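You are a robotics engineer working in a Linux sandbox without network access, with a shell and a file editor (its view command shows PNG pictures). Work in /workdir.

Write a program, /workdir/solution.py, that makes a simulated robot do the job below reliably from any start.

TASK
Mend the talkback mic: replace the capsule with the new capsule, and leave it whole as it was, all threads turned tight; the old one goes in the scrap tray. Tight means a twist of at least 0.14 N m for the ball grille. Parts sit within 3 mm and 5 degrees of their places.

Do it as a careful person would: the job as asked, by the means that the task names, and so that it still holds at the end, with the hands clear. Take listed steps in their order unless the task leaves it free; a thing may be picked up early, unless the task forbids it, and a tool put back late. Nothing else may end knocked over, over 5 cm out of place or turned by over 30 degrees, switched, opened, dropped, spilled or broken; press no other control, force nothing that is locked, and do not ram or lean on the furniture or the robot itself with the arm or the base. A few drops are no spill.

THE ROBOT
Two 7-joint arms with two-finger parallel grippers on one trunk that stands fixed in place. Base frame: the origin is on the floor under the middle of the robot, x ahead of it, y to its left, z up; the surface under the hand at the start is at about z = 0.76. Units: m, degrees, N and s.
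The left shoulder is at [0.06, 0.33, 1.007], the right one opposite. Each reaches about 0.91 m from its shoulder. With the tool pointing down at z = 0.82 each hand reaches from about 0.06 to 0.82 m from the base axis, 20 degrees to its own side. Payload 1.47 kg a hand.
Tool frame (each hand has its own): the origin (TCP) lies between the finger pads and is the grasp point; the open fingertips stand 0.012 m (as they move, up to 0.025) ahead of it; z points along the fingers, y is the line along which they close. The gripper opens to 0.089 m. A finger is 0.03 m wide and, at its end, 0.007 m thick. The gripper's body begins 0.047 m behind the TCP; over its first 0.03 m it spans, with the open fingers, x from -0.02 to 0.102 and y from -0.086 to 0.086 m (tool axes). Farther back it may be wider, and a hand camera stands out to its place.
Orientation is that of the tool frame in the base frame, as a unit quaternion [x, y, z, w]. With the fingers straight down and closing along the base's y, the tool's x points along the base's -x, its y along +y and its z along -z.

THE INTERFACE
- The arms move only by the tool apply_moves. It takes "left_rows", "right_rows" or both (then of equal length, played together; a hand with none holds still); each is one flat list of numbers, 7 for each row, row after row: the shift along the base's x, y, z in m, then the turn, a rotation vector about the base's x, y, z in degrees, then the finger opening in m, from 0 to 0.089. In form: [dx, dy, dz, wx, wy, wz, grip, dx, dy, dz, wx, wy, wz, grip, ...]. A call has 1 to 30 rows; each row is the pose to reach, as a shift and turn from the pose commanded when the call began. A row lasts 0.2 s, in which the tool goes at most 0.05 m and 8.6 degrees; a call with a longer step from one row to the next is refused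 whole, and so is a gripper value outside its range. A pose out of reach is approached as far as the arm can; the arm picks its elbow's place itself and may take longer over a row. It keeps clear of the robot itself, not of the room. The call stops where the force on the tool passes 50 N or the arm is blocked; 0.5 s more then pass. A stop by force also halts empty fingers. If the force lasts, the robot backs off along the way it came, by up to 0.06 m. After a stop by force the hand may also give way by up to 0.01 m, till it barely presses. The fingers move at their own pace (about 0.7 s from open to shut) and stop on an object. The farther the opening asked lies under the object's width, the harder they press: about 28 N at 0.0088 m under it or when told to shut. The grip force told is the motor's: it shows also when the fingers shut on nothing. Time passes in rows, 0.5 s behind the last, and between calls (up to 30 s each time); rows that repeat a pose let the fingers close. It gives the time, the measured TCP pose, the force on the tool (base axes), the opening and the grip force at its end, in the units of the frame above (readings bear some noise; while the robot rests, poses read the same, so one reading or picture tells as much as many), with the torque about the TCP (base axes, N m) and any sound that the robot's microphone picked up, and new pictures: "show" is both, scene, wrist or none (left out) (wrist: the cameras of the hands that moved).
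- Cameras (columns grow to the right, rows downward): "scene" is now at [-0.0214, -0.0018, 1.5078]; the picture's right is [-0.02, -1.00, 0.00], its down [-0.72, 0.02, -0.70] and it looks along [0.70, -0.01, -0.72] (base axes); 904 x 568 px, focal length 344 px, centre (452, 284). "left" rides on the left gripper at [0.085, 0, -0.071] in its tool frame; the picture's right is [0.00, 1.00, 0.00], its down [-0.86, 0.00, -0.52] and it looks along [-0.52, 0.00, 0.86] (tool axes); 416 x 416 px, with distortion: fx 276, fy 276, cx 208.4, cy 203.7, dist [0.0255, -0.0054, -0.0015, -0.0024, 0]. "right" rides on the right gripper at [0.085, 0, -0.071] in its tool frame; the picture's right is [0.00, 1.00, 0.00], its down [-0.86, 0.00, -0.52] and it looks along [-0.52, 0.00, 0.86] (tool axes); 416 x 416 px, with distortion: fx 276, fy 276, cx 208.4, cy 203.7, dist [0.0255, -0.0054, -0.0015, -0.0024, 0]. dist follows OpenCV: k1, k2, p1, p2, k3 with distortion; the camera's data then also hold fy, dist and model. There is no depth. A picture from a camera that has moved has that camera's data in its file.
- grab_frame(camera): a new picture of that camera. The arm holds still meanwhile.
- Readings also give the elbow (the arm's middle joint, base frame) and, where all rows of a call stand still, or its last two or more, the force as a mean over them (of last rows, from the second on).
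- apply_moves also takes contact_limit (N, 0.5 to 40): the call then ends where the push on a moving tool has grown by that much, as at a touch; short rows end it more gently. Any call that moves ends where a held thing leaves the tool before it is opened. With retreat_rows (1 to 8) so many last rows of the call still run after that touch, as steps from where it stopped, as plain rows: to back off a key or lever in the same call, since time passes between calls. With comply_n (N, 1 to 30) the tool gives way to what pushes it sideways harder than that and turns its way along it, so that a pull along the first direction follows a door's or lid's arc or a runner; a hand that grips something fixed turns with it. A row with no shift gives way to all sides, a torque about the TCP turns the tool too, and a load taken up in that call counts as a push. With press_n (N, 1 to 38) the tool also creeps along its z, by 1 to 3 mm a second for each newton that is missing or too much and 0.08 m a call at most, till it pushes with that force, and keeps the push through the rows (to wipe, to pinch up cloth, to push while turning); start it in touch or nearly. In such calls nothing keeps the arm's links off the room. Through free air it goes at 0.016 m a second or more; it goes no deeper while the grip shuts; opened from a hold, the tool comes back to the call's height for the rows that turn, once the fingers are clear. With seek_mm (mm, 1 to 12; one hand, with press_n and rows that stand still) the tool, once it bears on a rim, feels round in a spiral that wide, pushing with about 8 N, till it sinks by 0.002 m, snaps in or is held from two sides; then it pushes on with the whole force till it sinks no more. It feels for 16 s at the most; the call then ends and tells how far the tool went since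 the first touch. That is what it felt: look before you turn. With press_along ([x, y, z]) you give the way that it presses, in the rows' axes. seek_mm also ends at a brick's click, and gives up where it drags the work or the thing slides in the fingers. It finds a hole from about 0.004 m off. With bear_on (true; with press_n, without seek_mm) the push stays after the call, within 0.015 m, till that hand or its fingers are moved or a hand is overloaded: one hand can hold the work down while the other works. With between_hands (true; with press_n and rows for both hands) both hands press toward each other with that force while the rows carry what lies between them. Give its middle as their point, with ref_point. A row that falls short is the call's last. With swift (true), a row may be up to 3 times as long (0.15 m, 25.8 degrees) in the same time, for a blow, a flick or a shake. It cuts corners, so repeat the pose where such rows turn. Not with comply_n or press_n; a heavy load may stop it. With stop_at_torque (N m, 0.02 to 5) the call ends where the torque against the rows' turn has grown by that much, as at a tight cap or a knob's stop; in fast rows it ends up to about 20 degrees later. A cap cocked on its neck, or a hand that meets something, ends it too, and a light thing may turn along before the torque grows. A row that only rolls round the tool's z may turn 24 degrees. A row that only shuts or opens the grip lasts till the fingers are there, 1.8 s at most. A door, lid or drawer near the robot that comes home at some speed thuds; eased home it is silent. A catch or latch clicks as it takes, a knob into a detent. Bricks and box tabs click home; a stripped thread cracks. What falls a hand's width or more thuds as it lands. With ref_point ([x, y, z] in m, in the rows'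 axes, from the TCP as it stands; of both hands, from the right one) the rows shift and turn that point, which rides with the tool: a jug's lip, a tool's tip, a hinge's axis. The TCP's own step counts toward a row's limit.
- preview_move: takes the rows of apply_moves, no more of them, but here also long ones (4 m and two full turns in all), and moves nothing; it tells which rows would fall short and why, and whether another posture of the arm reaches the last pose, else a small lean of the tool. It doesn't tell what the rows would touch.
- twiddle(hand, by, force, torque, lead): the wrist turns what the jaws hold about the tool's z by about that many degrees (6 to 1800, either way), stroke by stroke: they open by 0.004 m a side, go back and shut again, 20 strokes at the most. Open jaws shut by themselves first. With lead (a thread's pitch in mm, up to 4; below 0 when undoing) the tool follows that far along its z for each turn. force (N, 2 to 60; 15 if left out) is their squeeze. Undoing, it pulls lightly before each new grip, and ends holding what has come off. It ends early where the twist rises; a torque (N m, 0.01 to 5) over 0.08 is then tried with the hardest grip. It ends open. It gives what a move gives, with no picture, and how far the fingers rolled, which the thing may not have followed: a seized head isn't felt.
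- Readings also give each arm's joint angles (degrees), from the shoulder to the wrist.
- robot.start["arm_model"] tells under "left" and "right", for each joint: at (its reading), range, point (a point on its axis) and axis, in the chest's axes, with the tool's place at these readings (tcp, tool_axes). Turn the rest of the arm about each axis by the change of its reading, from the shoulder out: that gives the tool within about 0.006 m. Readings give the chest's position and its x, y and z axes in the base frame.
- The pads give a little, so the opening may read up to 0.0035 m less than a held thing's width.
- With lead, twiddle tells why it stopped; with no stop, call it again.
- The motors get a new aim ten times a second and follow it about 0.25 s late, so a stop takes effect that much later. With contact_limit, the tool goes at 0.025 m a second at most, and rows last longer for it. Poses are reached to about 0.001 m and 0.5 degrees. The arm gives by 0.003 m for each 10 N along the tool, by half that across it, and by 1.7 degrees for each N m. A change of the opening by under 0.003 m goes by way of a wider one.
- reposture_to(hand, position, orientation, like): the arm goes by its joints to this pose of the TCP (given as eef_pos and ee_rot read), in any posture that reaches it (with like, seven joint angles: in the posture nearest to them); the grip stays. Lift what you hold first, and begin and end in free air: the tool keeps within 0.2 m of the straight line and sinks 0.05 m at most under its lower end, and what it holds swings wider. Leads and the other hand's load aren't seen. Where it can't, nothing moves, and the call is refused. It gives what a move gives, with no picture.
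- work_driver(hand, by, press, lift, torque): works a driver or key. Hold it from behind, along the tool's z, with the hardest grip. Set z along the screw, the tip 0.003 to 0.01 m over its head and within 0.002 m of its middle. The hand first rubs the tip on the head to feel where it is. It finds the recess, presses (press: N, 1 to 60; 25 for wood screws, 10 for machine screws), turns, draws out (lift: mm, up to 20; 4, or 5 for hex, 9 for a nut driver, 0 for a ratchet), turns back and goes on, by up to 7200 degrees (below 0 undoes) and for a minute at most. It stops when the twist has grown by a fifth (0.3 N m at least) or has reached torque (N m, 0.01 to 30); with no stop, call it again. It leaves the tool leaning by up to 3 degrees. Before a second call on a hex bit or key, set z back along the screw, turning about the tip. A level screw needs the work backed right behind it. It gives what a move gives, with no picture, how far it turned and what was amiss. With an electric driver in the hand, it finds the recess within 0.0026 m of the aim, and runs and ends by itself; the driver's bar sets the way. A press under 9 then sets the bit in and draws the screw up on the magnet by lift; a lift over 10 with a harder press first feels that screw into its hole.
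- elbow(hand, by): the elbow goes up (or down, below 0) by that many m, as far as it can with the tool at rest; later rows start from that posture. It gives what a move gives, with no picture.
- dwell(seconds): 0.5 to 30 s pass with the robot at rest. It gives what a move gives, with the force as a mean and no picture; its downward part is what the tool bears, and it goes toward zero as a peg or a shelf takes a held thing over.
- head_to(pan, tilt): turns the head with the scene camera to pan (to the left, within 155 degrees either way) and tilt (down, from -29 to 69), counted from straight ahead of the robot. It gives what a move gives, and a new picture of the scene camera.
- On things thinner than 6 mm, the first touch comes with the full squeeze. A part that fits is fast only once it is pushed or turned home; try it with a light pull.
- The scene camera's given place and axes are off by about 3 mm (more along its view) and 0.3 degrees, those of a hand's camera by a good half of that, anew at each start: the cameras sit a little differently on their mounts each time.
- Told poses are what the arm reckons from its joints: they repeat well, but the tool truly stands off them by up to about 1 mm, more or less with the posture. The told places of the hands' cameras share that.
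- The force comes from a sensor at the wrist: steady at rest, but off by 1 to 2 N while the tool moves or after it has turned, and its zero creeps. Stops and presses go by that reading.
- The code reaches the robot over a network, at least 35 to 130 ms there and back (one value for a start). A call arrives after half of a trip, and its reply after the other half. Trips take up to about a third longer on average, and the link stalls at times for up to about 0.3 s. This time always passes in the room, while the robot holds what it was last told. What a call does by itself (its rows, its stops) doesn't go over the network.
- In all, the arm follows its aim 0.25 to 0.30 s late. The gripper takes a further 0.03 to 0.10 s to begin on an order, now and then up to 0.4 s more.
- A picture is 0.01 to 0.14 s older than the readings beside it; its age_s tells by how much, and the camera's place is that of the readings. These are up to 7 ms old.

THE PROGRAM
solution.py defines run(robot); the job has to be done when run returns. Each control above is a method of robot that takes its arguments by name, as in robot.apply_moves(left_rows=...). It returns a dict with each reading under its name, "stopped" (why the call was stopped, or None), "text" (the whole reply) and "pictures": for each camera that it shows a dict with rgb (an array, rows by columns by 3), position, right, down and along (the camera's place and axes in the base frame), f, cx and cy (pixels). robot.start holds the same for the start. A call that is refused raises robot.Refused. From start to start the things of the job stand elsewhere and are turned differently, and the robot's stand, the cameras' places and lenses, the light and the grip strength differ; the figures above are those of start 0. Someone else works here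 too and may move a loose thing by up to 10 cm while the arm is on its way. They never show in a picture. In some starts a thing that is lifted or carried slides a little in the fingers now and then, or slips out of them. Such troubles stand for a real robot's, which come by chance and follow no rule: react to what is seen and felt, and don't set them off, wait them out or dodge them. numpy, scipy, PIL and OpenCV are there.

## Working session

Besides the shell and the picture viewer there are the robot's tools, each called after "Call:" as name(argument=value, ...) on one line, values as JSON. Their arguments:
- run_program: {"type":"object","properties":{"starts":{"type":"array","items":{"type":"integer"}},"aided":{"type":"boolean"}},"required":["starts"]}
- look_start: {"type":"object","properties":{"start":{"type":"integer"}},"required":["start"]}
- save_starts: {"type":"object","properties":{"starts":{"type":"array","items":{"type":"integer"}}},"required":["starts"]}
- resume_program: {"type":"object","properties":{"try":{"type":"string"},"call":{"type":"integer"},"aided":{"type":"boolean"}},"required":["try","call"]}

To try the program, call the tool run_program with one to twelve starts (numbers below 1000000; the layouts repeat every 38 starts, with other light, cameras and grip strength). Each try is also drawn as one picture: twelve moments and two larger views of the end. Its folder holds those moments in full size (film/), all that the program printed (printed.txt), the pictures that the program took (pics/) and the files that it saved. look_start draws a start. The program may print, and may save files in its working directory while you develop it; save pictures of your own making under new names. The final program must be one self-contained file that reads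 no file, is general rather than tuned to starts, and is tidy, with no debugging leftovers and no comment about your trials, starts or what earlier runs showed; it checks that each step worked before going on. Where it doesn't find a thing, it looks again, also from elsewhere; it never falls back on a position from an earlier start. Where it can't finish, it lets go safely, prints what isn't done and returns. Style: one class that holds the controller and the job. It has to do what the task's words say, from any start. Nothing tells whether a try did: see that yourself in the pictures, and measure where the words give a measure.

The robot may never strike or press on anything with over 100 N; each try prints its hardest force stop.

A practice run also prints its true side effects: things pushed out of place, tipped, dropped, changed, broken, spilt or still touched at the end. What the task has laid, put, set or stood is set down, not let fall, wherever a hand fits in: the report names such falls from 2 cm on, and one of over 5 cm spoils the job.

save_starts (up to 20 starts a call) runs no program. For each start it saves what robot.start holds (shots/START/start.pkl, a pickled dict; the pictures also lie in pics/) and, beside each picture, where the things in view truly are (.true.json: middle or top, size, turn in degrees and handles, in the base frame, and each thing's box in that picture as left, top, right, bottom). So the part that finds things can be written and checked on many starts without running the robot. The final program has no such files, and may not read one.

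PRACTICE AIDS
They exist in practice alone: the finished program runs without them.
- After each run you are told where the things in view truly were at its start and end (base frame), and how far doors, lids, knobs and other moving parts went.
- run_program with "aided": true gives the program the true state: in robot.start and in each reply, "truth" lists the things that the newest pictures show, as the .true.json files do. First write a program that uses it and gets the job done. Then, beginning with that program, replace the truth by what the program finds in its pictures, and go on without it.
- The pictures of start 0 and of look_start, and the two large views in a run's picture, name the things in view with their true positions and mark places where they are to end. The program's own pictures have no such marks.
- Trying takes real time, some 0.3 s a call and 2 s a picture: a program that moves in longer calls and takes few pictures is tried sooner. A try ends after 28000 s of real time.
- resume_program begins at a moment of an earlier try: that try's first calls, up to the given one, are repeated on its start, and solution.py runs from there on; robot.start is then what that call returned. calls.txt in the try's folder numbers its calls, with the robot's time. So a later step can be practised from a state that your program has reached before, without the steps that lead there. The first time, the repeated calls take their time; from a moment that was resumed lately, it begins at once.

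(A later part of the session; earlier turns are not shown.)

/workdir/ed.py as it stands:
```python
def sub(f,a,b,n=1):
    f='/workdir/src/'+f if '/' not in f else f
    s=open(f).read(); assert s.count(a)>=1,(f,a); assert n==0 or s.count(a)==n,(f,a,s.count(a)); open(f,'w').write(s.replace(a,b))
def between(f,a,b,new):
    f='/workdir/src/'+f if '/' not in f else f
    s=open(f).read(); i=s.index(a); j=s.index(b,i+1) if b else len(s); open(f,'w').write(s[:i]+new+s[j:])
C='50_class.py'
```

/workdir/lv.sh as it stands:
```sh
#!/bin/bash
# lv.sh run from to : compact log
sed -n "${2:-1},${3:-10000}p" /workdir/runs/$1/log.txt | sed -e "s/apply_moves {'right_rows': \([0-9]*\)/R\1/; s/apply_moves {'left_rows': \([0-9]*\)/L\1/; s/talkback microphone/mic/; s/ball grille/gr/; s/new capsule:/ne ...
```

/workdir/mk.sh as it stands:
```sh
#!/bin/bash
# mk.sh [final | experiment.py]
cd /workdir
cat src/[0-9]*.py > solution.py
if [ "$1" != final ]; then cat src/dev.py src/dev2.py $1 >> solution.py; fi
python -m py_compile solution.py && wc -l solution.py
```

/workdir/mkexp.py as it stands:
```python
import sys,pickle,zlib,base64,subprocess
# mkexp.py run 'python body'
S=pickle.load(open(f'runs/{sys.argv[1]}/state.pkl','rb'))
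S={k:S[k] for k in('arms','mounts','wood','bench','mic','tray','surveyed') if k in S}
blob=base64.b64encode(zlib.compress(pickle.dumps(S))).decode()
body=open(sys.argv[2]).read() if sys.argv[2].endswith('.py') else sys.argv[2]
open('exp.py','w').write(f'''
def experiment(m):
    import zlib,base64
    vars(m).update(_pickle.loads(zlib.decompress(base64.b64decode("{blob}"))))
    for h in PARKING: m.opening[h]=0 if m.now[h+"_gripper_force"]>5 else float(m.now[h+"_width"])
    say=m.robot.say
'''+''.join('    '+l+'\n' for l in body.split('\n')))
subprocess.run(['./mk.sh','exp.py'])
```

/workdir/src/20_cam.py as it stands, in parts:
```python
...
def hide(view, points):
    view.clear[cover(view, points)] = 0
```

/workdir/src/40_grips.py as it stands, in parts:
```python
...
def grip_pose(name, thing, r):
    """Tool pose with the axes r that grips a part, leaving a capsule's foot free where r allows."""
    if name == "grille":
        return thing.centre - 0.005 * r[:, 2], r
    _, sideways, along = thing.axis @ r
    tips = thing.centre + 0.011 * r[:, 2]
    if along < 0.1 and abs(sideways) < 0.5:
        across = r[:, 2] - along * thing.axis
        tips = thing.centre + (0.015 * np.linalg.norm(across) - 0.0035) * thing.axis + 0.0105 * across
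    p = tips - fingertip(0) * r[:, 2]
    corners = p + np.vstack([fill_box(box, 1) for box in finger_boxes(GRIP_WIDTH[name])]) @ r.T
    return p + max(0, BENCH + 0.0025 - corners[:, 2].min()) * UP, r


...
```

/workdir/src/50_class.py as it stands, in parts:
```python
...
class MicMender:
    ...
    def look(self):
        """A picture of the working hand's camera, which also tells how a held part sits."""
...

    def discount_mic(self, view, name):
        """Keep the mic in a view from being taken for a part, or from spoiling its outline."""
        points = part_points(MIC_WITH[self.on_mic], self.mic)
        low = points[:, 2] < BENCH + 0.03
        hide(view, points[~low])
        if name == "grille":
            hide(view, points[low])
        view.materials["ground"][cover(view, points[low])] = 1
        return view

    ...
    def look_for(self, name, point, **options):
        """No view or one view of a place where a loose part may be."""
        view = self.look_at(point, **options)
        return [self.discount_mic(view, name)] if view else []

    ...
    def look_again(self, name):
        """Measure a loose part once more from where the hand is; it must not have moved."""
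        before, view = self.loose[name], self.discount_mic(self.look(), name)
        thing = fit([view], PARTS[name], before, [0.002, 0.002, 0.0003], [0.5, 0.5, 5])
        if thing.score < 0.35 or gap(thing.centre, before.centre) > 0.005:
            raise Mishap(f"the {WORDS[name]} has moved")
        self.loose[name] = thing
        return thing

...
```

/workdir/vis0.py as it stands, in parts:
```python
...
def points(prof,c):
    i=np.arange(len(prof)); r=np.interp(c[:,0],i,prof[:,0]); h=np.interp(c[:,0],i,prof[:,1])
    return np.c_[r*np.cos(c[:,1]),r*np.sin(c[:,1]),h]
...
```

```bash
cd /workdir && python - <<'E'
from ed import *
sub(C,'def discount_mic(self, view, name):','def discount_mic(self, view, hide_base=False):')
sub(C,'''        if name == "grille":
            hide(view, points[low])''','''        if hide_base:
            hide(view, points[low])''')
sub(C,'[self.discount_mic(view, name)] if view','[self.discount_mic(view, hide_base=name == "grille")] if view')
sub(C,'self.discount_mic(self.look(), name)','self.discount_mic(self.look())')
E
python mkexp.py 018_start8 'm.on_mic="new"; m.snapped=m.swapped=m.scrapped=True; m.loose["grille"]=thing_at([0.475,-0.15,0.78])
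m.mend()'
```

```text
1521 solution.py
```

Call:
resume_program(try="018_start8", call=87, aided=true)

```text
start 8: the program ran to its end; ended at 464 s after 88 calls; force stops 0; side effects: none; picture: runs/020_start8/film.png
truly, at the start (base frame, m): new capsule middle [0.571, -0.319, 0.775], turned 138.0 degrees; ball grille middle [0.635, -0.18, 0.874], turned -90.0 degrees; scrap tray top [0.625, 0.045, 0.764], turned -88.0 degrees; talkback microphone middle [0.635, -0.18, 0.808], turned -90.0 degrees
truly, at the end (base frame, m): ball grille middle [0.636, -0.177, 0.874], turned 31.0 degrees; capsule middle [0.624, 0.038, 0.779], turned -71.0 degrees; scrap tray top [0.625, 0.045, 0.764], turned -88.0 degrees
truly, parts that move: heat knob turns from 0 (shut) to 270 (open) degrees: 0 at the start, 0 to 0 on the way, 0 at the end; soldering station switch turns from -12 (shut) to 12 (open) degrees: -12 at the start, -12 to -12 on the way, -12 at the end; tool drawer slides from 0 (shut) to 320 (open) mm: 0 at the start, 0 to 0 on the way, 0 at the end
The mic is mended.
```

```bash
cd /workdir && ./lv.sh 020_start8 18 200 190; cat runs/020_start8/printed.txt
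```

```text
 locate c=[0.5879,-0.1238,0.7859] a=[0.55,-0.0,-0.84] s=0.71 e=0.94
 >> fetch:grille
 >> pick:grille
#13 R7} t=259.1 p=[0.5872,-0.1235,0.8408] F=[0.0,-1.6,-1.6] T=[0.21,-0.03,0.01] w=0.0737 J=[-14,33,41,102,-26,54,-111] 
#14 pic 6 right look_again:grille new:[0.634,-0.18,0.863]/153.0/0 gr:[0.587,-0.124,0.786]/150.0/147 capsule:[0.624,0.038,0.779]/-71.0/0 mic:[0.634,-0.18,0.808]/-89.0/0
 look_again c=[0.5878,-0.1236,0.7862] a=[0.55,0.0,-0.84] s=0.82 e=0.96
#15 R2} t=260.2 p=[0.5882,-0.1237,0.829] F=[0.1,-1.9,-1.2] T=[0.26,-0.01,0.01] w=0.0737 J=[-13,34,40,102,-27,53,-110] 
#16 R9,'contact_limit': 5} t=262.6 p=[0.5871,-0.1236,0.7915] F=[-0.4,0.2,0.0] T=[-0.04,-0.06,0.01] w=0.0737 J=[-11,38,38,103,-30,49,-109] 
#17 pic 7 right look_again:grille new:[0.634,-0.18,0.863]/153.0/0 gr:[0.587,-0.124,0.786]/150.0/147 capsule:[0.624,0.038,0.779]/-71.0/0 mic:[0.634,-0.18,0.808]/-89.0/0
 look_again c=[0.5876,-0.1235,0.7864] a=[0.55,-0.0,-0.83] s=0.68 e=0.92
#18 R2} t=263.7 p=[0.5884,-0.1237,0.7918] F=[-0.4,-0.2,0.3] T=[0.03,-0.05,-0.01] w=0.0737 J=[-12,38,38,103,-30,49,-110] 
#19 R4} t=265.5 p=[0.5884,-0.1237,0.7917] F=[-0.17,-0.15,0.2] T=[0.03,-0.05,0.0] w=0.0536 J=[-12,38,38,103,-30,49,-110] 
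#20 R5} t=267.1 p=[0.5889,-0.1238,0.8216] F=[-0.1,0.0,-0.8] T=[0.01,-0.01,-0.01] w=0.0536 J=[-13,35,40,103,-28,52,-111] 
 >> turn_grille_over
#21 R29} t=273.6 p=[0.5413,-0.1065,0.8743] F=[-1.2,-2.0,1.4] T=[-0.03,0.07,-0.05] w=0.0536 J=[-64,66,85,144,34,-16,-71] 
#22 R13} t=276.8 p=[0.5219,-0.0992,0.8904] F=[-0.5,-4.1,0.9] T=[-0.09,0.13,0.21] w=0.0536 J=[-77,110,82,147,36,-16,-55] 
#23 pic 8 right turn_grille_over new:[0.634,-0.18,0.863]/153.0/0 gr:[0.525,-0.097,0.893]/0.0/105 capsule:[0.624,0.038,0.779]/-71.0/0 mic:[0.634,-0.18,0.808]/-89.0/0
 held True c=[-0.0012,-0.0034,0.0066] a=[-0.5,0.01,0.86] room c=[0.5241,-0.0928,0.8938] a=[-0.01,1.0,-0.01]
#24 L28} t=283.6 p=[0.5233,0.0023,0.8935] F=[-0.9,0.9,-0.3] T=[-0.05,0.05,0.23] w=0.078 J=[20,33,-10,119,103,89,-151] 
#25 L4} t=285.0 p=[0.5237,-0.05,0.8943] F=[-0.9,1.2,-0.5] T=[-0.08,0.05,0.21] w=0.078 J=[23,34,-6,116,108,84,-151] 
#26 L9,'contact_limit': 5} t=287.4 p=[0.5236,-0.0879,0.8936] F=[0.1,-0.2,0.3] T=[0.04,-0.01,-0.02] w=0.078 J=[26,36,-4,113,111,80,-150] 
#27 L4} t=289.1 p=[0.5245,-0.0871,0.8936] F=[0.67,-0.26,0.15] T=[0.07,-0.02,0.07] w=0.0525 J=[26,36,-4,113,111,80,-150] 
#28 R4} t=290.7 p=[0.5216,-0.099,0.8905] F=[-0.35,-3.92,1.34] T=[-0.07,0.13,0.23] w=0.0693 J=[-77,110,82,147,36,-16,-55] 
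#29 R4} t=292.1 p=[0.4947,-0.1469,0.8899] F=[0.0,-3.6,1.2] T=[-0.07,0.13,0.24] w=0.0693 J=[-89,102,79,153,38,-6,-54] 
#30 R26} t=298.4 p=[0.3,-0.4201,1.08] F=[0.1,1.6,1.1] T=[-0.21,0.03,0.0] w=0.0693 J=[-145,56,149,133,-26,98,28] 
 >> put_down
#31 L21} t=303.2 p=[0.5247,-0.0946,0.827] F=[0.7,1.5,-4.9] T=[-0.23,0.12,0.0] w=0.0525 J=[67,44,-33,84,26,60,-15] 
#32 pic 9 left put_down new:[0.634,-0.18,0.863]/153.0/0 gr:[0.524,-0.094,0.818]/47.0/15 capsule:[0.624,0.038,0.779]/-71.0/0 mic:[0.634,-0.18,0.808]/-89.0/0
 held True c=[-0.0021,0.0003,0.0118] a=[-0.25,-0.01,-0.97] room c=[0.523,-0.0935,0.8152] a=[-0.18,0.18,0.97]
#33 L13,'contact_limit': 4} t=306.1 p=[0.5258,-0.0949,0.7994] F=[-0.2,-0.3,-0.2] T=[0.03,-0.03,0.0] w=0.0525 J=[67,47,-33,84,29,57,-16] ['stopped in row 10 (left hand): the force on the tool
#34 dwell {'seconds': 0.6} t=307.2 p=[0.3001,-0.42,1.0801] F=[0.04,1.45,1.13] T=[-0.19,-0.01,0.0] w=0.0693 J=[-145,56,149,133,-26,98,28] 
#35 L4} t=308.8 p=[0.5248,-0.0951,0.7993] F=[0.06,-0.18,-0.28] T=[0.01,0.01,0.0] w=0.0679 J=[67,47,-33,85,29,57,-16] 
#36 L4} t=310.2 p=[0.525,-0.0948,0.8551] F=[0.0,-0.1,-0.2] T=[0.01,0.01,0.0] w=0.0679 J=[67,42,-34,83,26,63,-14] 
#37 L20} t=314.8 p=[0.28,0.3604,1.0799] F=[-0.3,-0.3,-1.0] T=[0.03,-0.04,0.0] w=0.0679 J=[51,-63,-28,136,-26,104,36] 
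 >> next_step
 >> inspect_mic
#38 R16} t=318.8 p=[0.6208,-0.1836,0.944] F=[0.0,1.8,1.1] T=[-0.24,0.01,0.0] w=0.0693 J=[-128,-30,133,90,23,70,-14] 
#39 pic 10 right inspect_mic new:[0.634,-0.18,0.863]/153.0/0 gr:[0.528,-0.096,0.786]/47.0/0 capsule:[0.624,0.038,0.779]/-71.0/0 mic:[0.634,-0.18,0.808]/-89.0/0
 mic True c=[0.6347,-0.1794,0.7594] a=[0.0,0.0,1.0] s=0.83 e=0.93 new c=[0.6348,-0.1793,0.8623] a=[0.01,0.0,1.0] s=0.75 e=0.96
 >> put_grille_on
 >> locate:grille
#40 R7} t=321.2 p=[0.509,-0.1009,0.8678] F=[0.2,1.7,1.4] T=[-0.23,0.06,0.0] w=0.0693 J=[-110,-18,134,118,18,50,-13] 
#41 pic 11 right locate:grille new:[0.634,-0.18,0.863]/153.0/0 gr:[0.528,-0.096,0.786]/47.0/0 capsule:[0.624,0.038,0.779]/-71.0/0 mic:[0.634,-0.18,0.808]/-89.0/0
#42 R14} t=324.9 p=[0.535,-0.11,0.8647] F=[0.1,0.7,0.3] T=[-0.1,0.02,0.0] w=0.0693 J=[-124,-20,147,113,14,51,-101] 
#43 pic 12 right locate:grille new:[0.634,-0.18,0.863]/153.0/0 gr:[0.528,-0.096,0.786]/47.0/0 capsule:[0.624,0.038,0.779]/-71.0/0 mic:[0.634,-0.18,0.808]/-89.0/0
 locate c=[0.5279,-0.0965,0.7839] a=[-0.0,0.02,1.0] s=0.90 e=0.96
 >> fetch:grille
 >> pick:grille
#44 R17} t=329.3 p=[0.528,-0.096,0.8385] F=[0.1,1.3,1.0] T=[-0.17,0.03,-0.01] w=0.0739 J=[-116,-25,140,114,21,48,-20] 
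#45 pic 13 right look_again:grille new:[0.634,-0.18,0.863]/153.0/0 gr:[0.528,-0.096,0.786]/47.0/0 capsule:[0.624,0.038,0.779]/-71.0/0 mic:[0.634,-0.18,0.808]/-89.0/0
 look_again c=[0.528,-0.0966,0.7843] a=[-0.0,0.02,1.0] s=0.85 e=0.93
#46 R2} t=330.4 p=[0.528,-0.0972,0.8273] F=[0.1,1.3,1.4] T=[-0.18,0.04,0.0] w=0.0739 J=[-117,-26,140,114,23,48,-21] 
#47 R9,'contact_limit': 5} t=332.8 p=[0.5283,-0.0963,0.7894] F=[0.1,0.3,0.0] T=[-0.04,0.01,0.0] w=0.0739 J=[-118,-31,142,115,27,44,-24] 
#48 pic 14 right look_again:grille new:[0.634,-0.18,0.863]/153.0/0 gr:[0.528,-0.096,0.786]/47.0/0 capsule:[0.624,0.038,0.779]/-71.0/0 mic:[0.634,-0.18,0.808]/-89.0/0
 look_again c=[0.5277,-0.0962,0.7845] a=[-0.01,0.01,1.0] s=0.74 e=0.89
#49 R2} t=333.9 p=[0.5282,-0.0963,0.7895] F=[0.2,0.2,0.2] T=[-0.03,0.02,0.0] w=0.0739 J=[-117,-31,142,115,27,43,-23] 
#50 R4} t=335.7 p=[0.5281,-0.0962,0.7894] F=[0.0,0.19,-0.05] T=[0.01,0.02,0.0] w=0.0508 J=[-117,-31,142,115,27,43,-23] 
#51 R5} t=337.3 p=[0.5275,-0.0962,0.8193] F=[0.4,-0.2,-0.3] T=[0.03,0.06,-0.01] w=0.0508 J=[-116,-27,140,115,23,46,-20] 
 >> inspect_mic
#52 R8} t=339.6 p=[0.6202,-0.1833,0.9447] F=[-0.3,-0.1,-0.5] T=[0.02,-0.05,0.0] w=0.0508 J=[-128,-30,133,91,23,70,-15] 
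#53 pic 15 right inspect_mic new:[0.634,-0.18,0.863]/153.0/0 gr:[0.62,-0.184,0.941]/30.0/1 capsule:[0.624,0.038,0.779]/-71.0/0 mic:[0.634,-0.18,0.808]/-89.0/0
 held True c=[0.0016,0.0004,0.0037] a=[0.07,0.01,-1.0] room c=[0.6218,-0.1833,0.941] a=[0.07,0.01,1.0]
 mic True c=[0.635,-0.1796,0.7594] a=[0.0,0.0,1.0] s=0.84 e=0.93 new c=[0.6349,-0.1794,0.8621] a=[0.01,0.0,1.0] s=0.71 e=0.93
#54 R2} t=341.3 p=[0.6334,-0.1793,0.9321] F=[-0.5,-0.3,0.1] T=[0.03,-0.07,0.0] w=0.0508 J=[-127,-30,132,94,24,63,-15] 
 >> line_up
#55 pic 16 right check_mic new:[0.634,-0.18,0.863]/153.0/0 gr:[0.633,-0.18,0.929]/30.0/4 capsule:[0.624,0.038,0.779]/-71.0/0 mic:[0.634,-0.18,0.808]/-89.0/0
 held True c=[0.0013,0.0001,0.0037] a=[0.06,0.01,-1.0] room c=[0.635,-0.1791,0.9285] a=[-0.0,0.0,1.0]
 check_mic c=[0.6348,-0.1793,0.7593] a=[0.0,0.0,1.0] s=0.82 e=0.93
#56 R2} t=342.6 p=[0.6333,-0.1796,0.9317] F=[-0.1,0.1,-0.2] T=[-0.01,0.0,0.0] w=0.0508 J=[-127,-30,132,94,25,63,-16] 
#57 R4} t=344.0 p=[0.6325,-0.1797,0.911] F=[0.3,0.0,-0.4] T=[0.0,0.04,0.0] w=0.0508 J=[-128,-31,134,95,25,61,-15] 
#58 R2} t=345.0 p=[0.6334,-0.1795,0.9112] F=[-0.1,0.0,-0.7] T=[-0.01,-0.02,0.0] w=0.0508 J=[-128,-31,134,95,25,60,-15] 
#59 R11,'contact_limit': 4} t=347.6 p=[0.6334,-0.1792,0.8817] F=[-0.2,-0.1,0.8] T=[0.0,0.01,0.0] w=0.0505 J=[-128,-34,135,97,27,57,-17] ['touch 10
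#60 dwell {'seconds': 0.6} t=348.7 p=[0.6334,-0.1792,0.8817] F=[-0.11,0.03,0.62] T=[-0.03,0.0,0.0] w=0.0505 J=[-128,-34,135,97,27,57,-17] 
#61 R4} t=350.3 p=[0.6334,-0.1792,0.8817] F=[-0.12,0.05,0.29] T=[-0.02,0.01,0.0] w=0.0664 J=[-128,-34,135,97,27,57,-17] 
#62 R4} t=351.6 p=[0.63,-0.1797,0.9363] F=[-0.3,-0.2,0.2] T=[0.02,-0.05,0.0] w=0.0664 J=[-126,-30,131,94,24,64,-15] 
 >> next_step
 >> inspect_mic
#63 R2} t=352.8 p=[0.6204,-0.184,0.9648] F=[0.0,0.3,0.5] T=[-0.03,0.0,0.0] w=0.0664 J=[-128,-29,132,89,22,72,-14] 
#64 pic 17 right inspect_mic new:[0.634,-0.18,0.863]/153.0/0 gr:[0.634,-0.18,0.877]/30.0/0 capsule:[0.624,0.038,0.779]/-71.0/0 mic:[0.634,-0.18,0.808]/-89.0/0
 mic True c=[0.6342,-0.1795,0.7596] a=[0.0,0.0,1.0] s=0.91 e=0.95 grille c=[0.6348,-0.1793,0.8756] a=[-0.02,0.0,1.0] s=0.74 e=0.92
 >> screw_grille_tight
 >> reach_round_top
#65 R2} t=354.4 p=[0.6336,-0.1791,0.9431] F=[0.0,0.3,0.0] T=[-0.03,0.0,0.0] w=0.0757 J=[-130,-33,133,86,25,72,-15] 
#66 pic 18 right check_mic new:[0.634,-0.18,0.863]/153.0/0 gr:[0.634,-0.18,0.877]/30.0/0 capsule:[0.624,0.038,0.779]/-71.0/0 mic:[0.634,-0.18,0.808]/-89.0/0
 check_mic c=[0.6339,-0.1796,0.76] a=[0.0,0.0,1.0] s=0.85 e=0.93
#67 R3} t=355.7 p=[0.6341,-0.1794,0.9172] F=[0.0,0.0,0.0] T=[0.01,0.01,0.0] w=0.0757 J=[-129,-34,133,89,26,68,-16] 
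#68 R9,'contact_limit': 5} t=358.1 p=[0.6345,-0.1794,0.8789] F=[-0.2,-0.2,0.5] T=[0.02,-0.03,0.01] w=0.0757 J=[-131,-36,136,92,28,63,-17] 
#69 pic 19 right check_mic new:[0.634,-0.18,0.863]/153.0/0 gr:[0.634,-0.18,0.877]/30.0/0 capsule:[0.624,0.038,0.779]/-71.0/0 mic:[0.634,-0.18,0.808]/-89.0/0
 check_mic c=[0.6344,-0.1793,0.7609] a=[0.0,0.0,1.0] s=0.66 e=0.88
#70 R2} t=359.2 p=[0.6346,-0.1792,0.88] F=[-0.2,0.0,0.1] T=[-0.01,-0.04,0.0] w=0.0757 J=[-130,-36,136,92,28,63,-17] 
#71 twiddle {'hand': 'right','by': 720,'force': 20,'torque': 0.08,'lead': 1.0} t=400.9 p=[0.634,-0.1778,0.8798] F=[-0.39,-1.56,-1.78] T=[0.21,-0.11,0.01] w=0.0745 J=[-113,-66,96,89,65,84,146
#72 twiddle {'hand': 'right','by': 720,'force': 20,'torque': 0.08,'lead': 1.0} t=436.5 p=[0.6336,-0.1789,0.8799] F=[-0.22,-0.35,-0.38] T=[0.05,-0.06,0.01] w=0.0745 J=[-114,-60,102,89,58,80,7
#73 R4} t=437.9 p=[0.6336,-0.1789,0.8799] F=[-0.22,-0.44,-0.34] T=[0.05,-0.05,0.01] w=0.0716 J=[-114,-60,102,89,58,80,73] 
#74 R2} t=438.9 p=[0.6348,-0.1788,0.8801] F=[0.1,-0.5,-0.2] T=[0.06,-0.02,0.01] w=0.0716 J=[-114,-59,102,89,58,80,73] 
#75 R4} t=440.7 p=[0.6342,-0.1791,0.8804] F=[-2.69,-0.61,0.14] T=[0.06,-0.28,0.0] w=0.0505 J=[-114,-59,102,89,58,80,73] 
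#76 R2} t=441.6 p=[0.634,-0.1792,0.8803] F=[-4.3,-0.6,4.3] T=[0.08,-0.25,0.01] w=0.0505 J=[-114,-59,102,90,58,79,72] 
#77 R3} t=442.8 p=[0.6349,-0.1771,0.8803] F=[-2.74,2.26,3.67] T=[0.04,-0.29,0.13] w=0.0505 J=[-114,-60,102,89,59,80,77] 
#78 R3} t=444.0 p=[0.6349,-0.1769,0.8802] F=[-4.32,2.13,5.67] T=[0.04,-0.3,0.19] w=0.0505 J=[-114,-60,101,89,60,80,82] 
#79 R3} t=445.2 p=[0.6353,-0.1766,0.8802] F=[-1.36,2.71,4.78] T=[0.06,-0.18,0.25] w=0.0505 J=[-114,-61,101,89,60,81,87] 
#80 R4} t=447.2 p=[0.6353,-0.1766,0.8802] F=[-0.23,-0.6,-0.88] T=[0.03,-0.06,0.0] w=0.0664 J=[-114,-61,101,89,60,81,87] 
#81 R4} t=448.5 p=[0.6341,-0.1796,0.9317] F=[-0.2,-0.9,-0.8] T=[0.12,-0.06,0.0] w=0.0664 J=[-115,-58,98,85,56,86,89] 
 >> next_step
 >> inspect_mic
#82 R20} t=453.3 p=[0.6195,-0.1821,0.9656] F=[0.0,0.2,-0.1] T=[-0.03,-0.01,0.01] w=0.0664 J=[-116,-41,110,87,39,80,-23] 
#83 pic 20 right inspect_mic new:[0.636,-0.177,0.863]/150.0/0 gr:[0.636,-0.177,0.874]/31.0/0 capsule:[0.624,0.038,0.779]/-71.0/0 mic:[0.636,-0.177,0.808]/-93.0/0
 mic True c=[0.6363,-0.1772,0.7606] a=[0.0,0.0,1.0] s=0.89 e=0.95 grille c=[0.636,-0.1772,0.8737] a=[-0.03,0.0,1.0] s=0.73 e=0.92
 >> old_capsule_is_in_tray
 >> find_tray
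#84 R9} t=456.1 p=[0.6151,0.0379,0.9294] F=[-0.4,-0.4,-0.1] T=[0.06,-0.07,0.01] w=0.0664 J=[-119,-55,124,58,44,85,-18] 
#85 pic 21 right find_tray new:[0.636,-0.177,0.863]/150.0/0 gr:[0.636,-0.177,0.874]/31.0/0 capsule:[0.624,0.038,0.779]/-71.0/0 mic:[0.636,-0.177,0.808]/-93.0/0
 in tray True
 >> clear_hands
#86 R4} t=457.8 p=[0.6152,0.038,0.9299] F=[-0.17,-0.06,-0.05] T=[-0.01,-0.07,0.0] w=0.0824 J=[-119,-55,124,58,44,85,-18] 
#87 R4} t=459.2 p=[0.6151,0.038,0.9852] F=[-0.4,-0.1,-0.1] T=[0.01,-0.08,0.0] w=0.0824 J=[-124,-55,123,47,43,94,-16] 
#88 R20} t=463.8 p=[0.2998,-0.4201,1.0799] F=[-0.3,0.0,-0.2] T=[0.0,-0.06,0.0] w=0.0824 J=[-56,-48,21,134,16,92,-26] 
 >> clear_hands
 >> clear_hands
 cpu 10.1104
The mic is mended.
```

View /workdir/runs/020_start8/film.png

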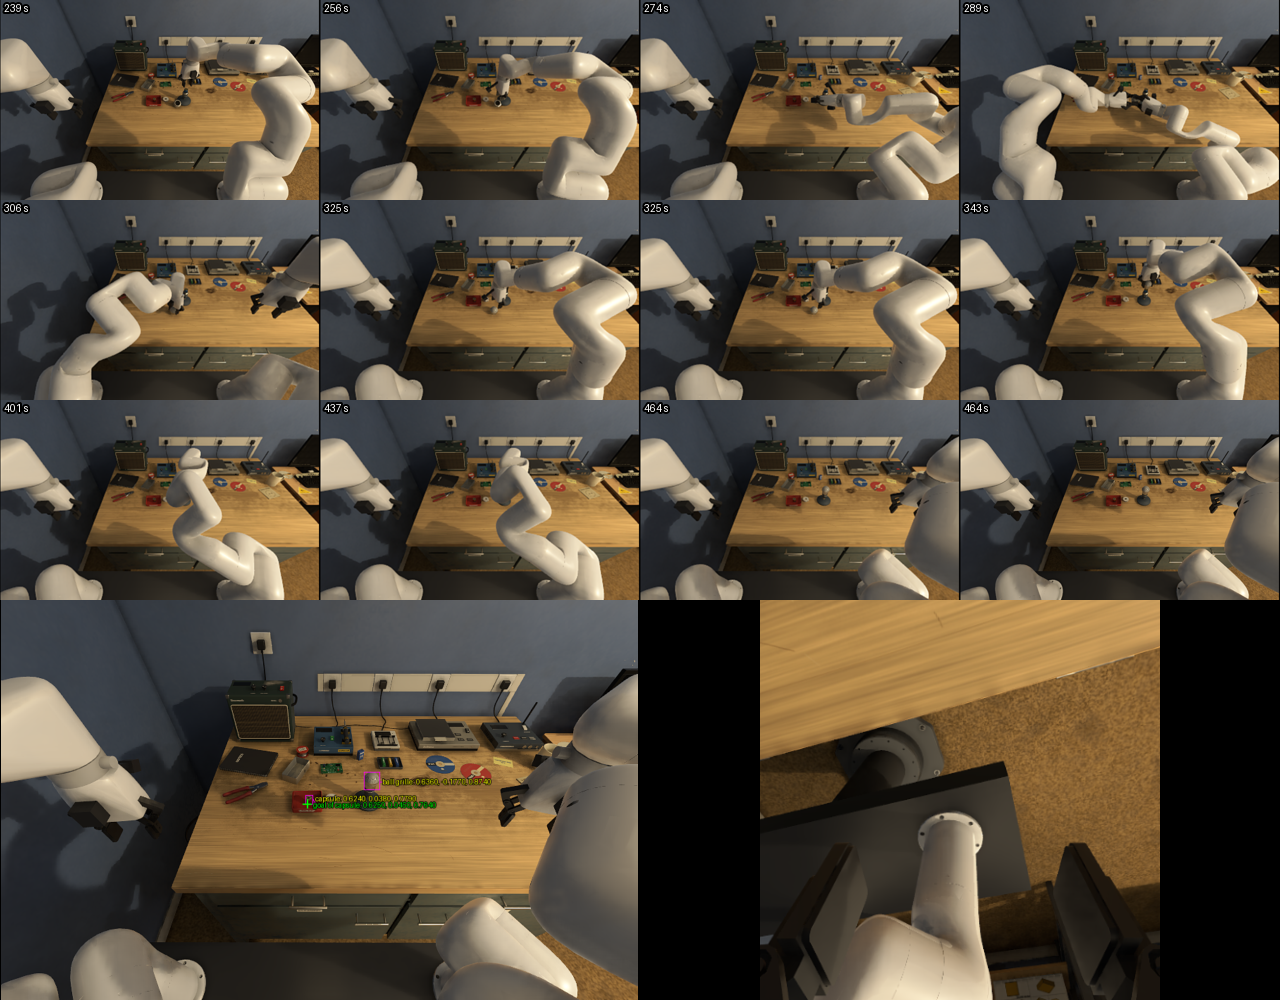

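```bash
cd /workdir && ./mk.sh
```

```text
1513 solution.py
```

Call:
run_program(starts=[0,1,2,4,5,6,9,10,12,13,16,18], aided=true)

```text
start 0: the program ran to its end; ended at 408 s after 136 calls; force stops 0; side effects: none; picture: runs/021_start0/film.png
truly, at the start (base frame, m): new capsule middle [0.743, -0.11, 0.775], turned -22.0 degrees; ball grille middle [0.635, -0.13, 0.874], turned -90.0 degrees; scrap tray top [0.625, 0.095, 0.764], turned -88.0 degrees; scrap tray middle [0.625, 0.095, 0.772], turned -88.0 degrees; capsule holder middle [0.625, -0.015, 0.766], turned -90.0 degrees; pliers middle [0.674, 0.326, 0.768], turned -62.0 degrees; talkback microphone middle [0.635, -0.13, 0.808], turned -90.0 degrees; tool drawer middle [0.48, 0.085, 0.623], slid to 0.0 (shut 0.0, open 0.32); open pedal shell middle [0.79, 0.145, 0.778], turned -114.0 degrees
truly, at the end (base frame, m): ball grille middle [0.636, -0.128, 0.874], turned -91.0 degrees; capsule middle [0.624, 0.093, 0.779], turned -72.0 degrees; scrap tray top [0.625, 0.095, 0.764], turned -88.0 degrees
truly, parts that move: tool drawer slides from 0 (shut) to 320 (open) mm: 0 at the start, 0 to 0 on the way, 0 at the end; left spring contact slides from 0 (shut) to 5 (open) mm: -0 at the start, -0 to -0 on the way, -0 at the end; heat knob turns from 0 (shut) to 270 (open) degrees: 0 at the start, 0 to 0 on the way, 0 at the end; soldering station switch turns from -12 (shut) to 12 (open) degrees: -12 at the start, -12 to -12 on the way, -12 at the end; right spring contact slides from 0 (shut) to 5 (open) mm: -0 at the start, -0 to -0 on the way, -0 at the end
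The mic is mended.

start 1: the program ran to its end; ended at 385 s after 135 calls; force stops 0; side effects: none; picture: runs/021_start1/film.png
truly, at the start (base frame, m): new capsule middle [0.602, 0.083, 0.778], turned -104.0 degrees; ball grille middle [0.585, -0.03, 0.874], turned -90.0 degrees; scrap tray top [0.575, 0.195, 0.764], turned -88.0 degrees; scrap tray middle [0.575, 0.195, 0.772], turned -88.0 degrees; talkback microphone middle [0.585, -0.03, 0.808], turned -90.0 degrees
truly, at the end (base frame, m): new capsule middle [0.585, -0.029, 0.863], turned -117.0 degrees; ball grille middle [0.585, -0.029, 0.874], turned 94.0 degrees; capsule middle [0.576, 0.197, 0.779], turned -74.0 degrees; scrap tray top [0.576, 0.196, 0.764], turned -88.0 degrees
truly, parts that move: left spring contact slides from 0 (shut) to 5 (open) mm: -0 at the start, -0 to -0 on the way, -0 at the end; heat knob turns from 0 (shut) to 270 (open) degrees: 0 at the start, 0 to 0 on the way, 0 at the end; soldering station switch turns from -12 (shut) to 12 (open) degrees: -12 at the start, -12 to -12 on the way, -12 at the end; tool drawer slides from 0 (shut) to 320 (open) mm: 0 at the start, 0 to 0 on the way, 0 at the end
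The mic is mended.

start 2: the program ran to its end; ended at 411 s after 134 calls; force stops 0; side effects: none; picture: runs/021_start2/film.png
truly, at the start (base frame, m): new capsule middle [0.77, -0.01, 0.775], turned 111.0 degrees; ball grille middle [0.685, -0.18, 0.874], turned -90.0 degrees; scrap tray top [0.675, 0.045, 0.764], turned -88.0 degrees; talkback microphone middle [0.685, -0.18, 0.808], turned -90.0 degrees; scrap tray middle [0.675, 0.045, 0.772], turned -88.0 degrees
truly, at the end (base frame, m): new capsule middle [0.684, -0.18, 0.863], turned 92.0 degrees; ball grille middle [0.684, -0.18, 0.874], turned -87.0 degrees; capsule middle [0.677, 0.045, 0.779], turned -72.0 degrees; scrap tray top [0.675, 0.045, 0.764], turned -88.0 degrees
truly, parts that move: left spring contact slides from 0 (shut) to 5 (open) mm: -0 at the start, -0 to -0 on the way, -0 at the end; heat knob turns from 0 (shut) to 270 (open) degrees: 0 at the start, 0 to 0 on the way, 0 at the end; soldering station switch turns from -12 (shut) to 12 (open) degrees: -12 at the start, -12 to -12 on the way, -12 at the end; tool drawer slides from 0 (shut) to 320 (open) mm: 0 at the start, 0 to 0 on the way, 0 at the end
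The mic is mended.

start 4: the program ran to its end; ended at 392 s after 133 calls; force stops 0; side effects: none; picture: runs/021_start4/film.png
truly, at the start (base frame, m): new capsule middle [0.69, 0.026, 0.775], turned -38.0 degrees; ball grille middle [0.635, -0.08, 0.874], turned -90.0 degrees; scrap tray top [0.625, 0.145, 0.764], turned -88.0 degrees; scrap tray middle [0.625, 0.145, 0.772], turned -88.0 degrees; capsule holder middle [0.625, 0.035, 0.766], turned -90.0 degrees; talkback microphone middle [0.635, -0.08, 0.808], turned -90.0 degrees; pliers middle [0.674, 0.375, 0.768], turned -62.0 degrees; tool drawer middle [0.48, 0.135, 0.623], slid to 0.0 (shut 0.0, open 0.32)
truly, at the end (base frame, m): new capsule middle [0.636, -0.08, 0.863], turned -48.0 degrees; ball grille middle [0.636, -0.08, 0.874], turned -76.0 degrees; capsule middle [0.628, 0.146, 0.779], turned -74.0 degrees; scrap tray top [0.625, 0.145, 0.764], turned -88.0 degrees
truly, parts that move: tool drawer slides from 0 (shut) to 320 (open) mm: 0 at the start, 0 to 0 on the way, 0 at the end; heat knob turns from 0 (shut) to 270 (open) degrees: 0 at the start, 0 to 0 on the way, 0 at the end; soldering station switch turns from -12 (shut) to 12 (open) degrees: -12 at the start, -12 to -12 on the way, -12 at the end; left spring contact slides from 0 (shut) to 5 (open) mm: -0 at the start, -0 to -0 on the way, -0 at the end; right spring contact slides from 0 (shut) to 5 (open) mm: -0 at the start, -0 to -0 on the way, -0 at the end
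The mic is mended.

start 5: the program ran to its end; ended at 395 s after 132 calls; force stops 0; side effects: none; picture: runs/021_start5/film.png
truly, at the start (base frame, m): new capsule middle [0.761, -0.113, 0.775], turned 155.0 degrees; ball grille middle [0.635, -0.13, 0.874], turned -90.0 degrees; scrap tray top [0.625, 0.095, 0.764], turned -88.0 degrees; talkback microphone middle [0.635, -0.13, 0.808], turned -90.0 degrees; capsule holder middle [0.625, -0.015, 0.766], turned -90.0 degrees
truly, at the end (base frame, m): new capsule middle [0.635, -0.13, 0.863], turned 165.0 degrees; ball grille middle [0.635, -0.13, 0.874], turned -78.0 degrees; capsule middle [0.623, 0.093, 0.779], turned -72.0 degrees; scrap tray top [0.625, 0.095, 0.764], turned -88.0 degrees
truly, parts that move: left spring contact slides from 0 (shut) to 5 (open) mm: -0 at the start, -0 to -0 on the way, -0 at the end; heat knob turns from 0 (shut) to 270 (open) degrees: 0 at the start, 0 to 0 on the way, 0 at the end; soldering station switch turns from -12 (shut) to 12 (open) degrees: -12 at the start, -12 to -12 on the way, -12 at the end; right spring contact slides from 0 (shut) to 5 (open) mm: -0 at the start, -0 to -0 on the way, -0 at the end; tool drawer slides from 0 (shut) to 320 (open) mm: 0 at the start, 0 to 0 on the way, 0 at the end
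The mic is mended.

start 6: the program ran to its end; ended at 385 s after 136 calls; force stops 0; side effects: none; picture: runs/021_start6/film.png
truly, at the start (base frame, m): new capsule middle [0.698, 0.065, 0.775], turned -127.0 degrees; ball grille middle [0.585, -0.03, 0.874], turned -90.0 degrees; scrap tray top [0.575, 0.195, 0.764], turned -88.0 degrees; scrap tray middle [0.575, 0.195, 0.772], turned -88.0 degrees; capsule holder middle [0.575, 0.085, 0.766], turned -90.0 degrees; talkback microphone middle [0.585, -0.03, 0.808], turned -90.0 degrees; open pedal shell middle [0.74, 0.245, 0.778], turned -114.0 degrees; tool drawer middle [0.43, 0.185, 0.623], slid to 0.0 (shut 0.0, open 0.32); pliers middle [0.624, 0.425, 0.768], turned -62.0 degrees; pedal circuit board middle [0.765, 0.1, 0.77], turned -86.0 degrees
truly, at the end (base frame, m): new capsule middle [0.585, -0.03, 0.863], turned -133.0 degrees; ball grille middle [0.585, -0.03, 0.874], turned 101.0 degrees; capsule middle [0.577, 0.195, 0.779], turned -75.0 degrees; scrap tray top [0.575, 0.195, 0.764], turned -88.0 degrees
truly, parts that move: tool drawer slides from 0 (shut) to 320 (open) mm: 0 at the start, 0 to 0 on the way, 0 at the end; left spring contact slides from 0 (shut) to 5 (open) mm: -0 at the start, -0 to -0 on the way, -0 at the end; heat knob turns from 0 (shut) to 270 (open) degrees: 0 at the start, 0 to 0 on the way, 0 at the end; soldering station switch turns from -12 (shut) to 12 (open) degrees: -12 at the start, -12 to -12 on the way, -12 at the end; right spring contact slides from 0 (shut) to 5 (open) mm: -0 at the start, -0 to -0 on the way, -0 at the end
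The mic is mended.

start 9: the program ran to its end; ended at 495 s after 200 calls; force stops 0; side effects: none; picture: runs/021_start9/film.png
truly, at the start (base frame, m): new capsule middle [0.788, 0.086, 0.775], turned -174.0 degrees; ball grille middle [0.685, -0.08, 0.874], turned -90.0 degrees; scrap tray top [0.675, 0.145, 0.764], turned -88.0 degrees; scrap tray middle [0.675, 0.145, 0.772], turned -88.0 degrees
truly, at the end (base frame, m): new capsule middle [0.651, -0.214, 0.773], turned 101.0 degrees; ball grille middle [0.551, -0.114, 0.786], turned -87.0 degrees; capsule middle [0.678, 0.147, 0.779], turned -74.0 degrees; scrap tray top [0.677, 0.145, 0.764], turned -88.0 degrees
truly, parts that move: left spring contact slides from 0 (shut) to 5 (open) mm: -0 at the start, -0 to -0 on the way, -0 at the end; heat knob turns from 0 (shut) to 270 (open) degrees: 0 at the start, 0 to 0 on the way, 0 at the end; soldering station switch turns from -12 (shut) to 12 (open) degrees: -12 at the start, -12 to -12 on the way, -12 at the end; tool drawer slides from 0 (shut) to 320 (open) mm: 0 at the start, 0 to 0 on the way, 0 at the end; lead drawer slides from 0 (shut) to 320 (open) mm: 0 at the start, 0 to 0 on the way, 0 at the end; disc player lid turns from 0 (shut) to 95 (open) degrees: -0 at the start, -0 to -0 on the way, -0 at the end
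Setback: the mic has moved.
Setback: the mic has moved.
Setback: the mic has moved.
Setback: the mic has moved.
Setback: the mic has moved.
Not done: the new capsule isn't fast in the mic; the ball grille isn't screwed tight over it.

start 10: the program ran to its end; ended at 387 s after 136 calls; force stops 0; side effects: none; picture: runs/021_start10/film.png
truly, at the start (base frame, m): new capsule middle [0.578, -0.115, 0.778], turned -112.0 degrees; ball grille middle [0.585, -0.23, 0.874], turned -90.0 degrees; scrap tray top [0.575, -0.005, 0.764], turned -88.0 degrees; talkback microphone middle [0.585, -0.23, 0.808], turned -90.0 degrees; capsule holder middle [0.578, -0.115, 0.766], turned -112.0 degrees; scrap tray middle [0.575, -0.005, 0.772], turned -88.0 degrees; pliers middle [0.624, 0.225, 0.768], turned -62.0 degrees
truly, at the end (base frame, m): new capsule middle [0.585, -0.231, 0.863], turned -131.0 degrees; ball grille middle [0.585, -0.231, 0.874], turned 92.0 degrees; capsule middle [0.574, -0.006, 0.779], turned -68.0 degrees; scrap tray top [0.576, -0.005, 0.764], turned -88.0 degrees
truly, parts that move: heat knob turns from 0 (shut) to 270 (open) degrees: 0 at the start, 0 to 0 on the way, 0 at the end; left spring contact slides from 0 (shut) to 5 (open) mm: -0 at the start, -0 to -0 on the way, -0 at the end; soldering station switch turns from -12 (shut) to 12 (open) degrees: -12 at the start, -12 to -12 on the way, -12 at the end; lead drawer slides from 0 (shut) to 320 (open) mm: 0 at the start, 0 to 0 on the way, 0 at the end; tool drawer slides from 0 (shut) to 320 (open) mm: 0 at the start, 0 to 0 on the way, 0 at the end
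The mic is mended.

start 12: the program ran to its end; ended at 396 s after 133 calls; force stops 0; side effects: none; picture: runs/021_start12/film.png
truly, at the start (base frame, m): new capsule middle [0.732, -0.033, 0.775], turned -177.0 degrees; ball grille middle [0.685, -0.13, 0.874], turned -90.0 degrees; scrap tray top [0.675, 0.095, 0.764], turned -88.0 degrees; scrap tray middle [0.675, 0.095, 0.772], turned -88.0 degrees; capsule holder middle [0.675, -0.015, 0.766], turned -90.0 degrees; pliers middle [0.724, 0.325, 0.768], turned -62.0 degrees; talkback microphone middle [0.685, -0.13, 0.808], turned -90.0 degrees
truly, at the end (base frame, m): ball grille middle [0.685, -0.131, 0.874], turned -93.0 degrees; capsule middle [0.678, 0.095, 0.779], turned -73.0 degrees; scrap tray top [0.675, 0.095, 0.764], turned -88.0 degrees
truly, parts that move: left spring contact slides from 0 (shut) to 5 (open) mm: -0 at the start, -0 to -0 on the way, -0 at the end; heat knob turns from 0 (shut) to 270 (open) degrees: 0 at the start, 0 to 0 on the way, 0 at the end; soldering station switch turns from -12 (shut) to 12 (open) degrees: -12 at the start, -12 to -12 on the way, -12 at the end; right spring contact slides from 0 (shut) to 5 (open) mm: -0 at the start, -0 to -0 on the way, -0 at the end; tool drawer slides from 0 (shut) to 320 (open) mm: 0 at the start, 0 to 0 on the way, 0 at the end
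The mic is mended.

start 13: the program ran to its end; ended at 389 s after 134 calls; force stops 0; side effects: none; picture: runs/021_start13/film.png
truly, at the start (base frame, m): new capsule middle [0.608, -0.194, 0.775], turned 7.0 degrees; ball grille middle [0.635, -0.08, 0.874], turned -90.0 degrees; scrap tray top [0.625, 0.145, 0.764], turned -88.0 degrees; scrap tray middle [0.625, 0.145, 0.772], turned -88.0 degrees; capsule holder middle [0.625, 0.035, 0.766], turned -90.0 degrees; talkback microphone middle [0.635, -0.08, 0.808], turned -90.0 degrees; tool drawer middle [0.48, 0.135, 0.623], slid to 0.0 (shut 0.0, open 0.32); pliers middle [0.674, 0.375, 0.768], turned -62.0 degrees; open pedal shell middle [0.79, 0.195, 0.778], turned -114.0 degrees
truly, at the end (base frame, m): new capsule middle [0.635, -0.08, 0.863], turned 11.0 degrees; ball grille middle [0.635, -0.08, 0.874], turned -92.0 degrees; capsule middle [0.627, 0.145, 0.779], turned -73.0 degrees; scrap tray top [0.625, 0.145, 0.764], turned -88.0 degrees
truly, parts that move: tool drawer slides from 0 (shut) to 320 (open) mm: 0 at the start, 0 to 0 on the way, 0 at the end; left spring contact slides from 0 (shut) to 5 (open) mm: -0 at the start, -0 to -0 on the way, -0 at the end; heat knob turns from 0 (shut) to 270 (open) degrees: 0 at the start, 0 to 0 on the way, 0 at the end; soldering station switch turns from -12 (shut) to 12 (open) degrees: -12 at the start, -12 to -12 on the way, -12 at the end
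The mic is mended.

start 16: the program ran to its end; ended at 375 s after 136 calls; force stops 0; side effects: none; picture: runs/021_start16/film.png
truly, at the start (base frame, m): new capsule middle [0.692, 0.115, 0.775], turned -86.0 degrees; ball grille middle [0.585, -0.03, 0.874], turned -90.0 degrees; scrap tray top [0.575, 0.195, 0.764], turned -88.0 degrees; talkback microphone middle [0.585, -0.03, 0.808], turned -90.0 degrees; scrap tray middle [0.575, 0.195, 0.772], turned -88.0 degrees; capsule holder middle [0.575, 0.085, 0.766], turned -90.0 degrees; pliers middle [0.624, 0.425, 0.768], turned -62.0 degrees
truly, at the end (base frame, m): new capsule middle [0.585, -0.03, 0.863], turned -87.0 degrees; ball grille middle [0.585, -0.03, 0.874], turned 88.0 degrees; capsule middle [0.577, 0.196, 0.779], turned -78.0 degrees; scrap tray top [0.575, 0.195, 0.764], turned -88.0 degrees
truly, parts that move: heat knob turns from 0 (shut) to 270 (open) degrees: 0 at the start, 0 to 0 on the way, 0 at the end; left spring contact slides from 0 (shut) to 5 (open) mm: -0 at the start, -0 to -0 on the way, -0 at the end; soldering station switch turns from -12 (shut) to 12 (open) degrees: -12 at the start, -12 to -12 on the way, -12 at the end; right spring contact slides from 0 (shut) to 5 (open) mm: -0 at the start, -0 to -0 on the way, -0 at the end; tool drawer slides from 0 (shut) to 320 (open) mm: 0 at the start, 0 to 0 on the way, 0 at the end
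The mic is mended.

start 18: the program ran to its end; ended at 394 s after 133 calls; force stops 0; side effects: none; picture: runs/021_start18/film.png
truly, at the start (base frame, m): new capsule middle [0.676, 0.072, 0.778], turned -80.0 degrees; ball grille middle [0.635, -0.03, 0.874], turned -90.0 degrees; scrap tray top [0.625, 0.195, 0.764], turned -88.0 degrees
truly, at the end (base frame, m): new capsule middle [0.635, -0.03, 0.863], turned -81.0 degrees; ball grille middle [0.635, -0.03, 0.874], turned -88.0 degrees; capsule middle [0.629, 0.198, 0.779], turned -81.0 degrees; scrap tray top [0.626, 0.196, 0.764], turned -88.0 degrees
truly, parts that move: left spring contact slides from 0 (shut) to 5 (open) mm: -0 at the start, -0 to -0 on the way, -0 at the end; heat knob turns from 0 (shut) to 270 (open) degrees: 0 at the start, 0 to 0 on the way, 0 at the end; soldering station switch turns from -12 (shut) to 12 (open) degrees: -12 at the start, -12 to -12 on the way, -12 at the end; tool drawer slides from 0 (shut) to 320 (open) mm: 0 at the start, 0 to 0 on the way, 0 at the end
The mic is mended.
```

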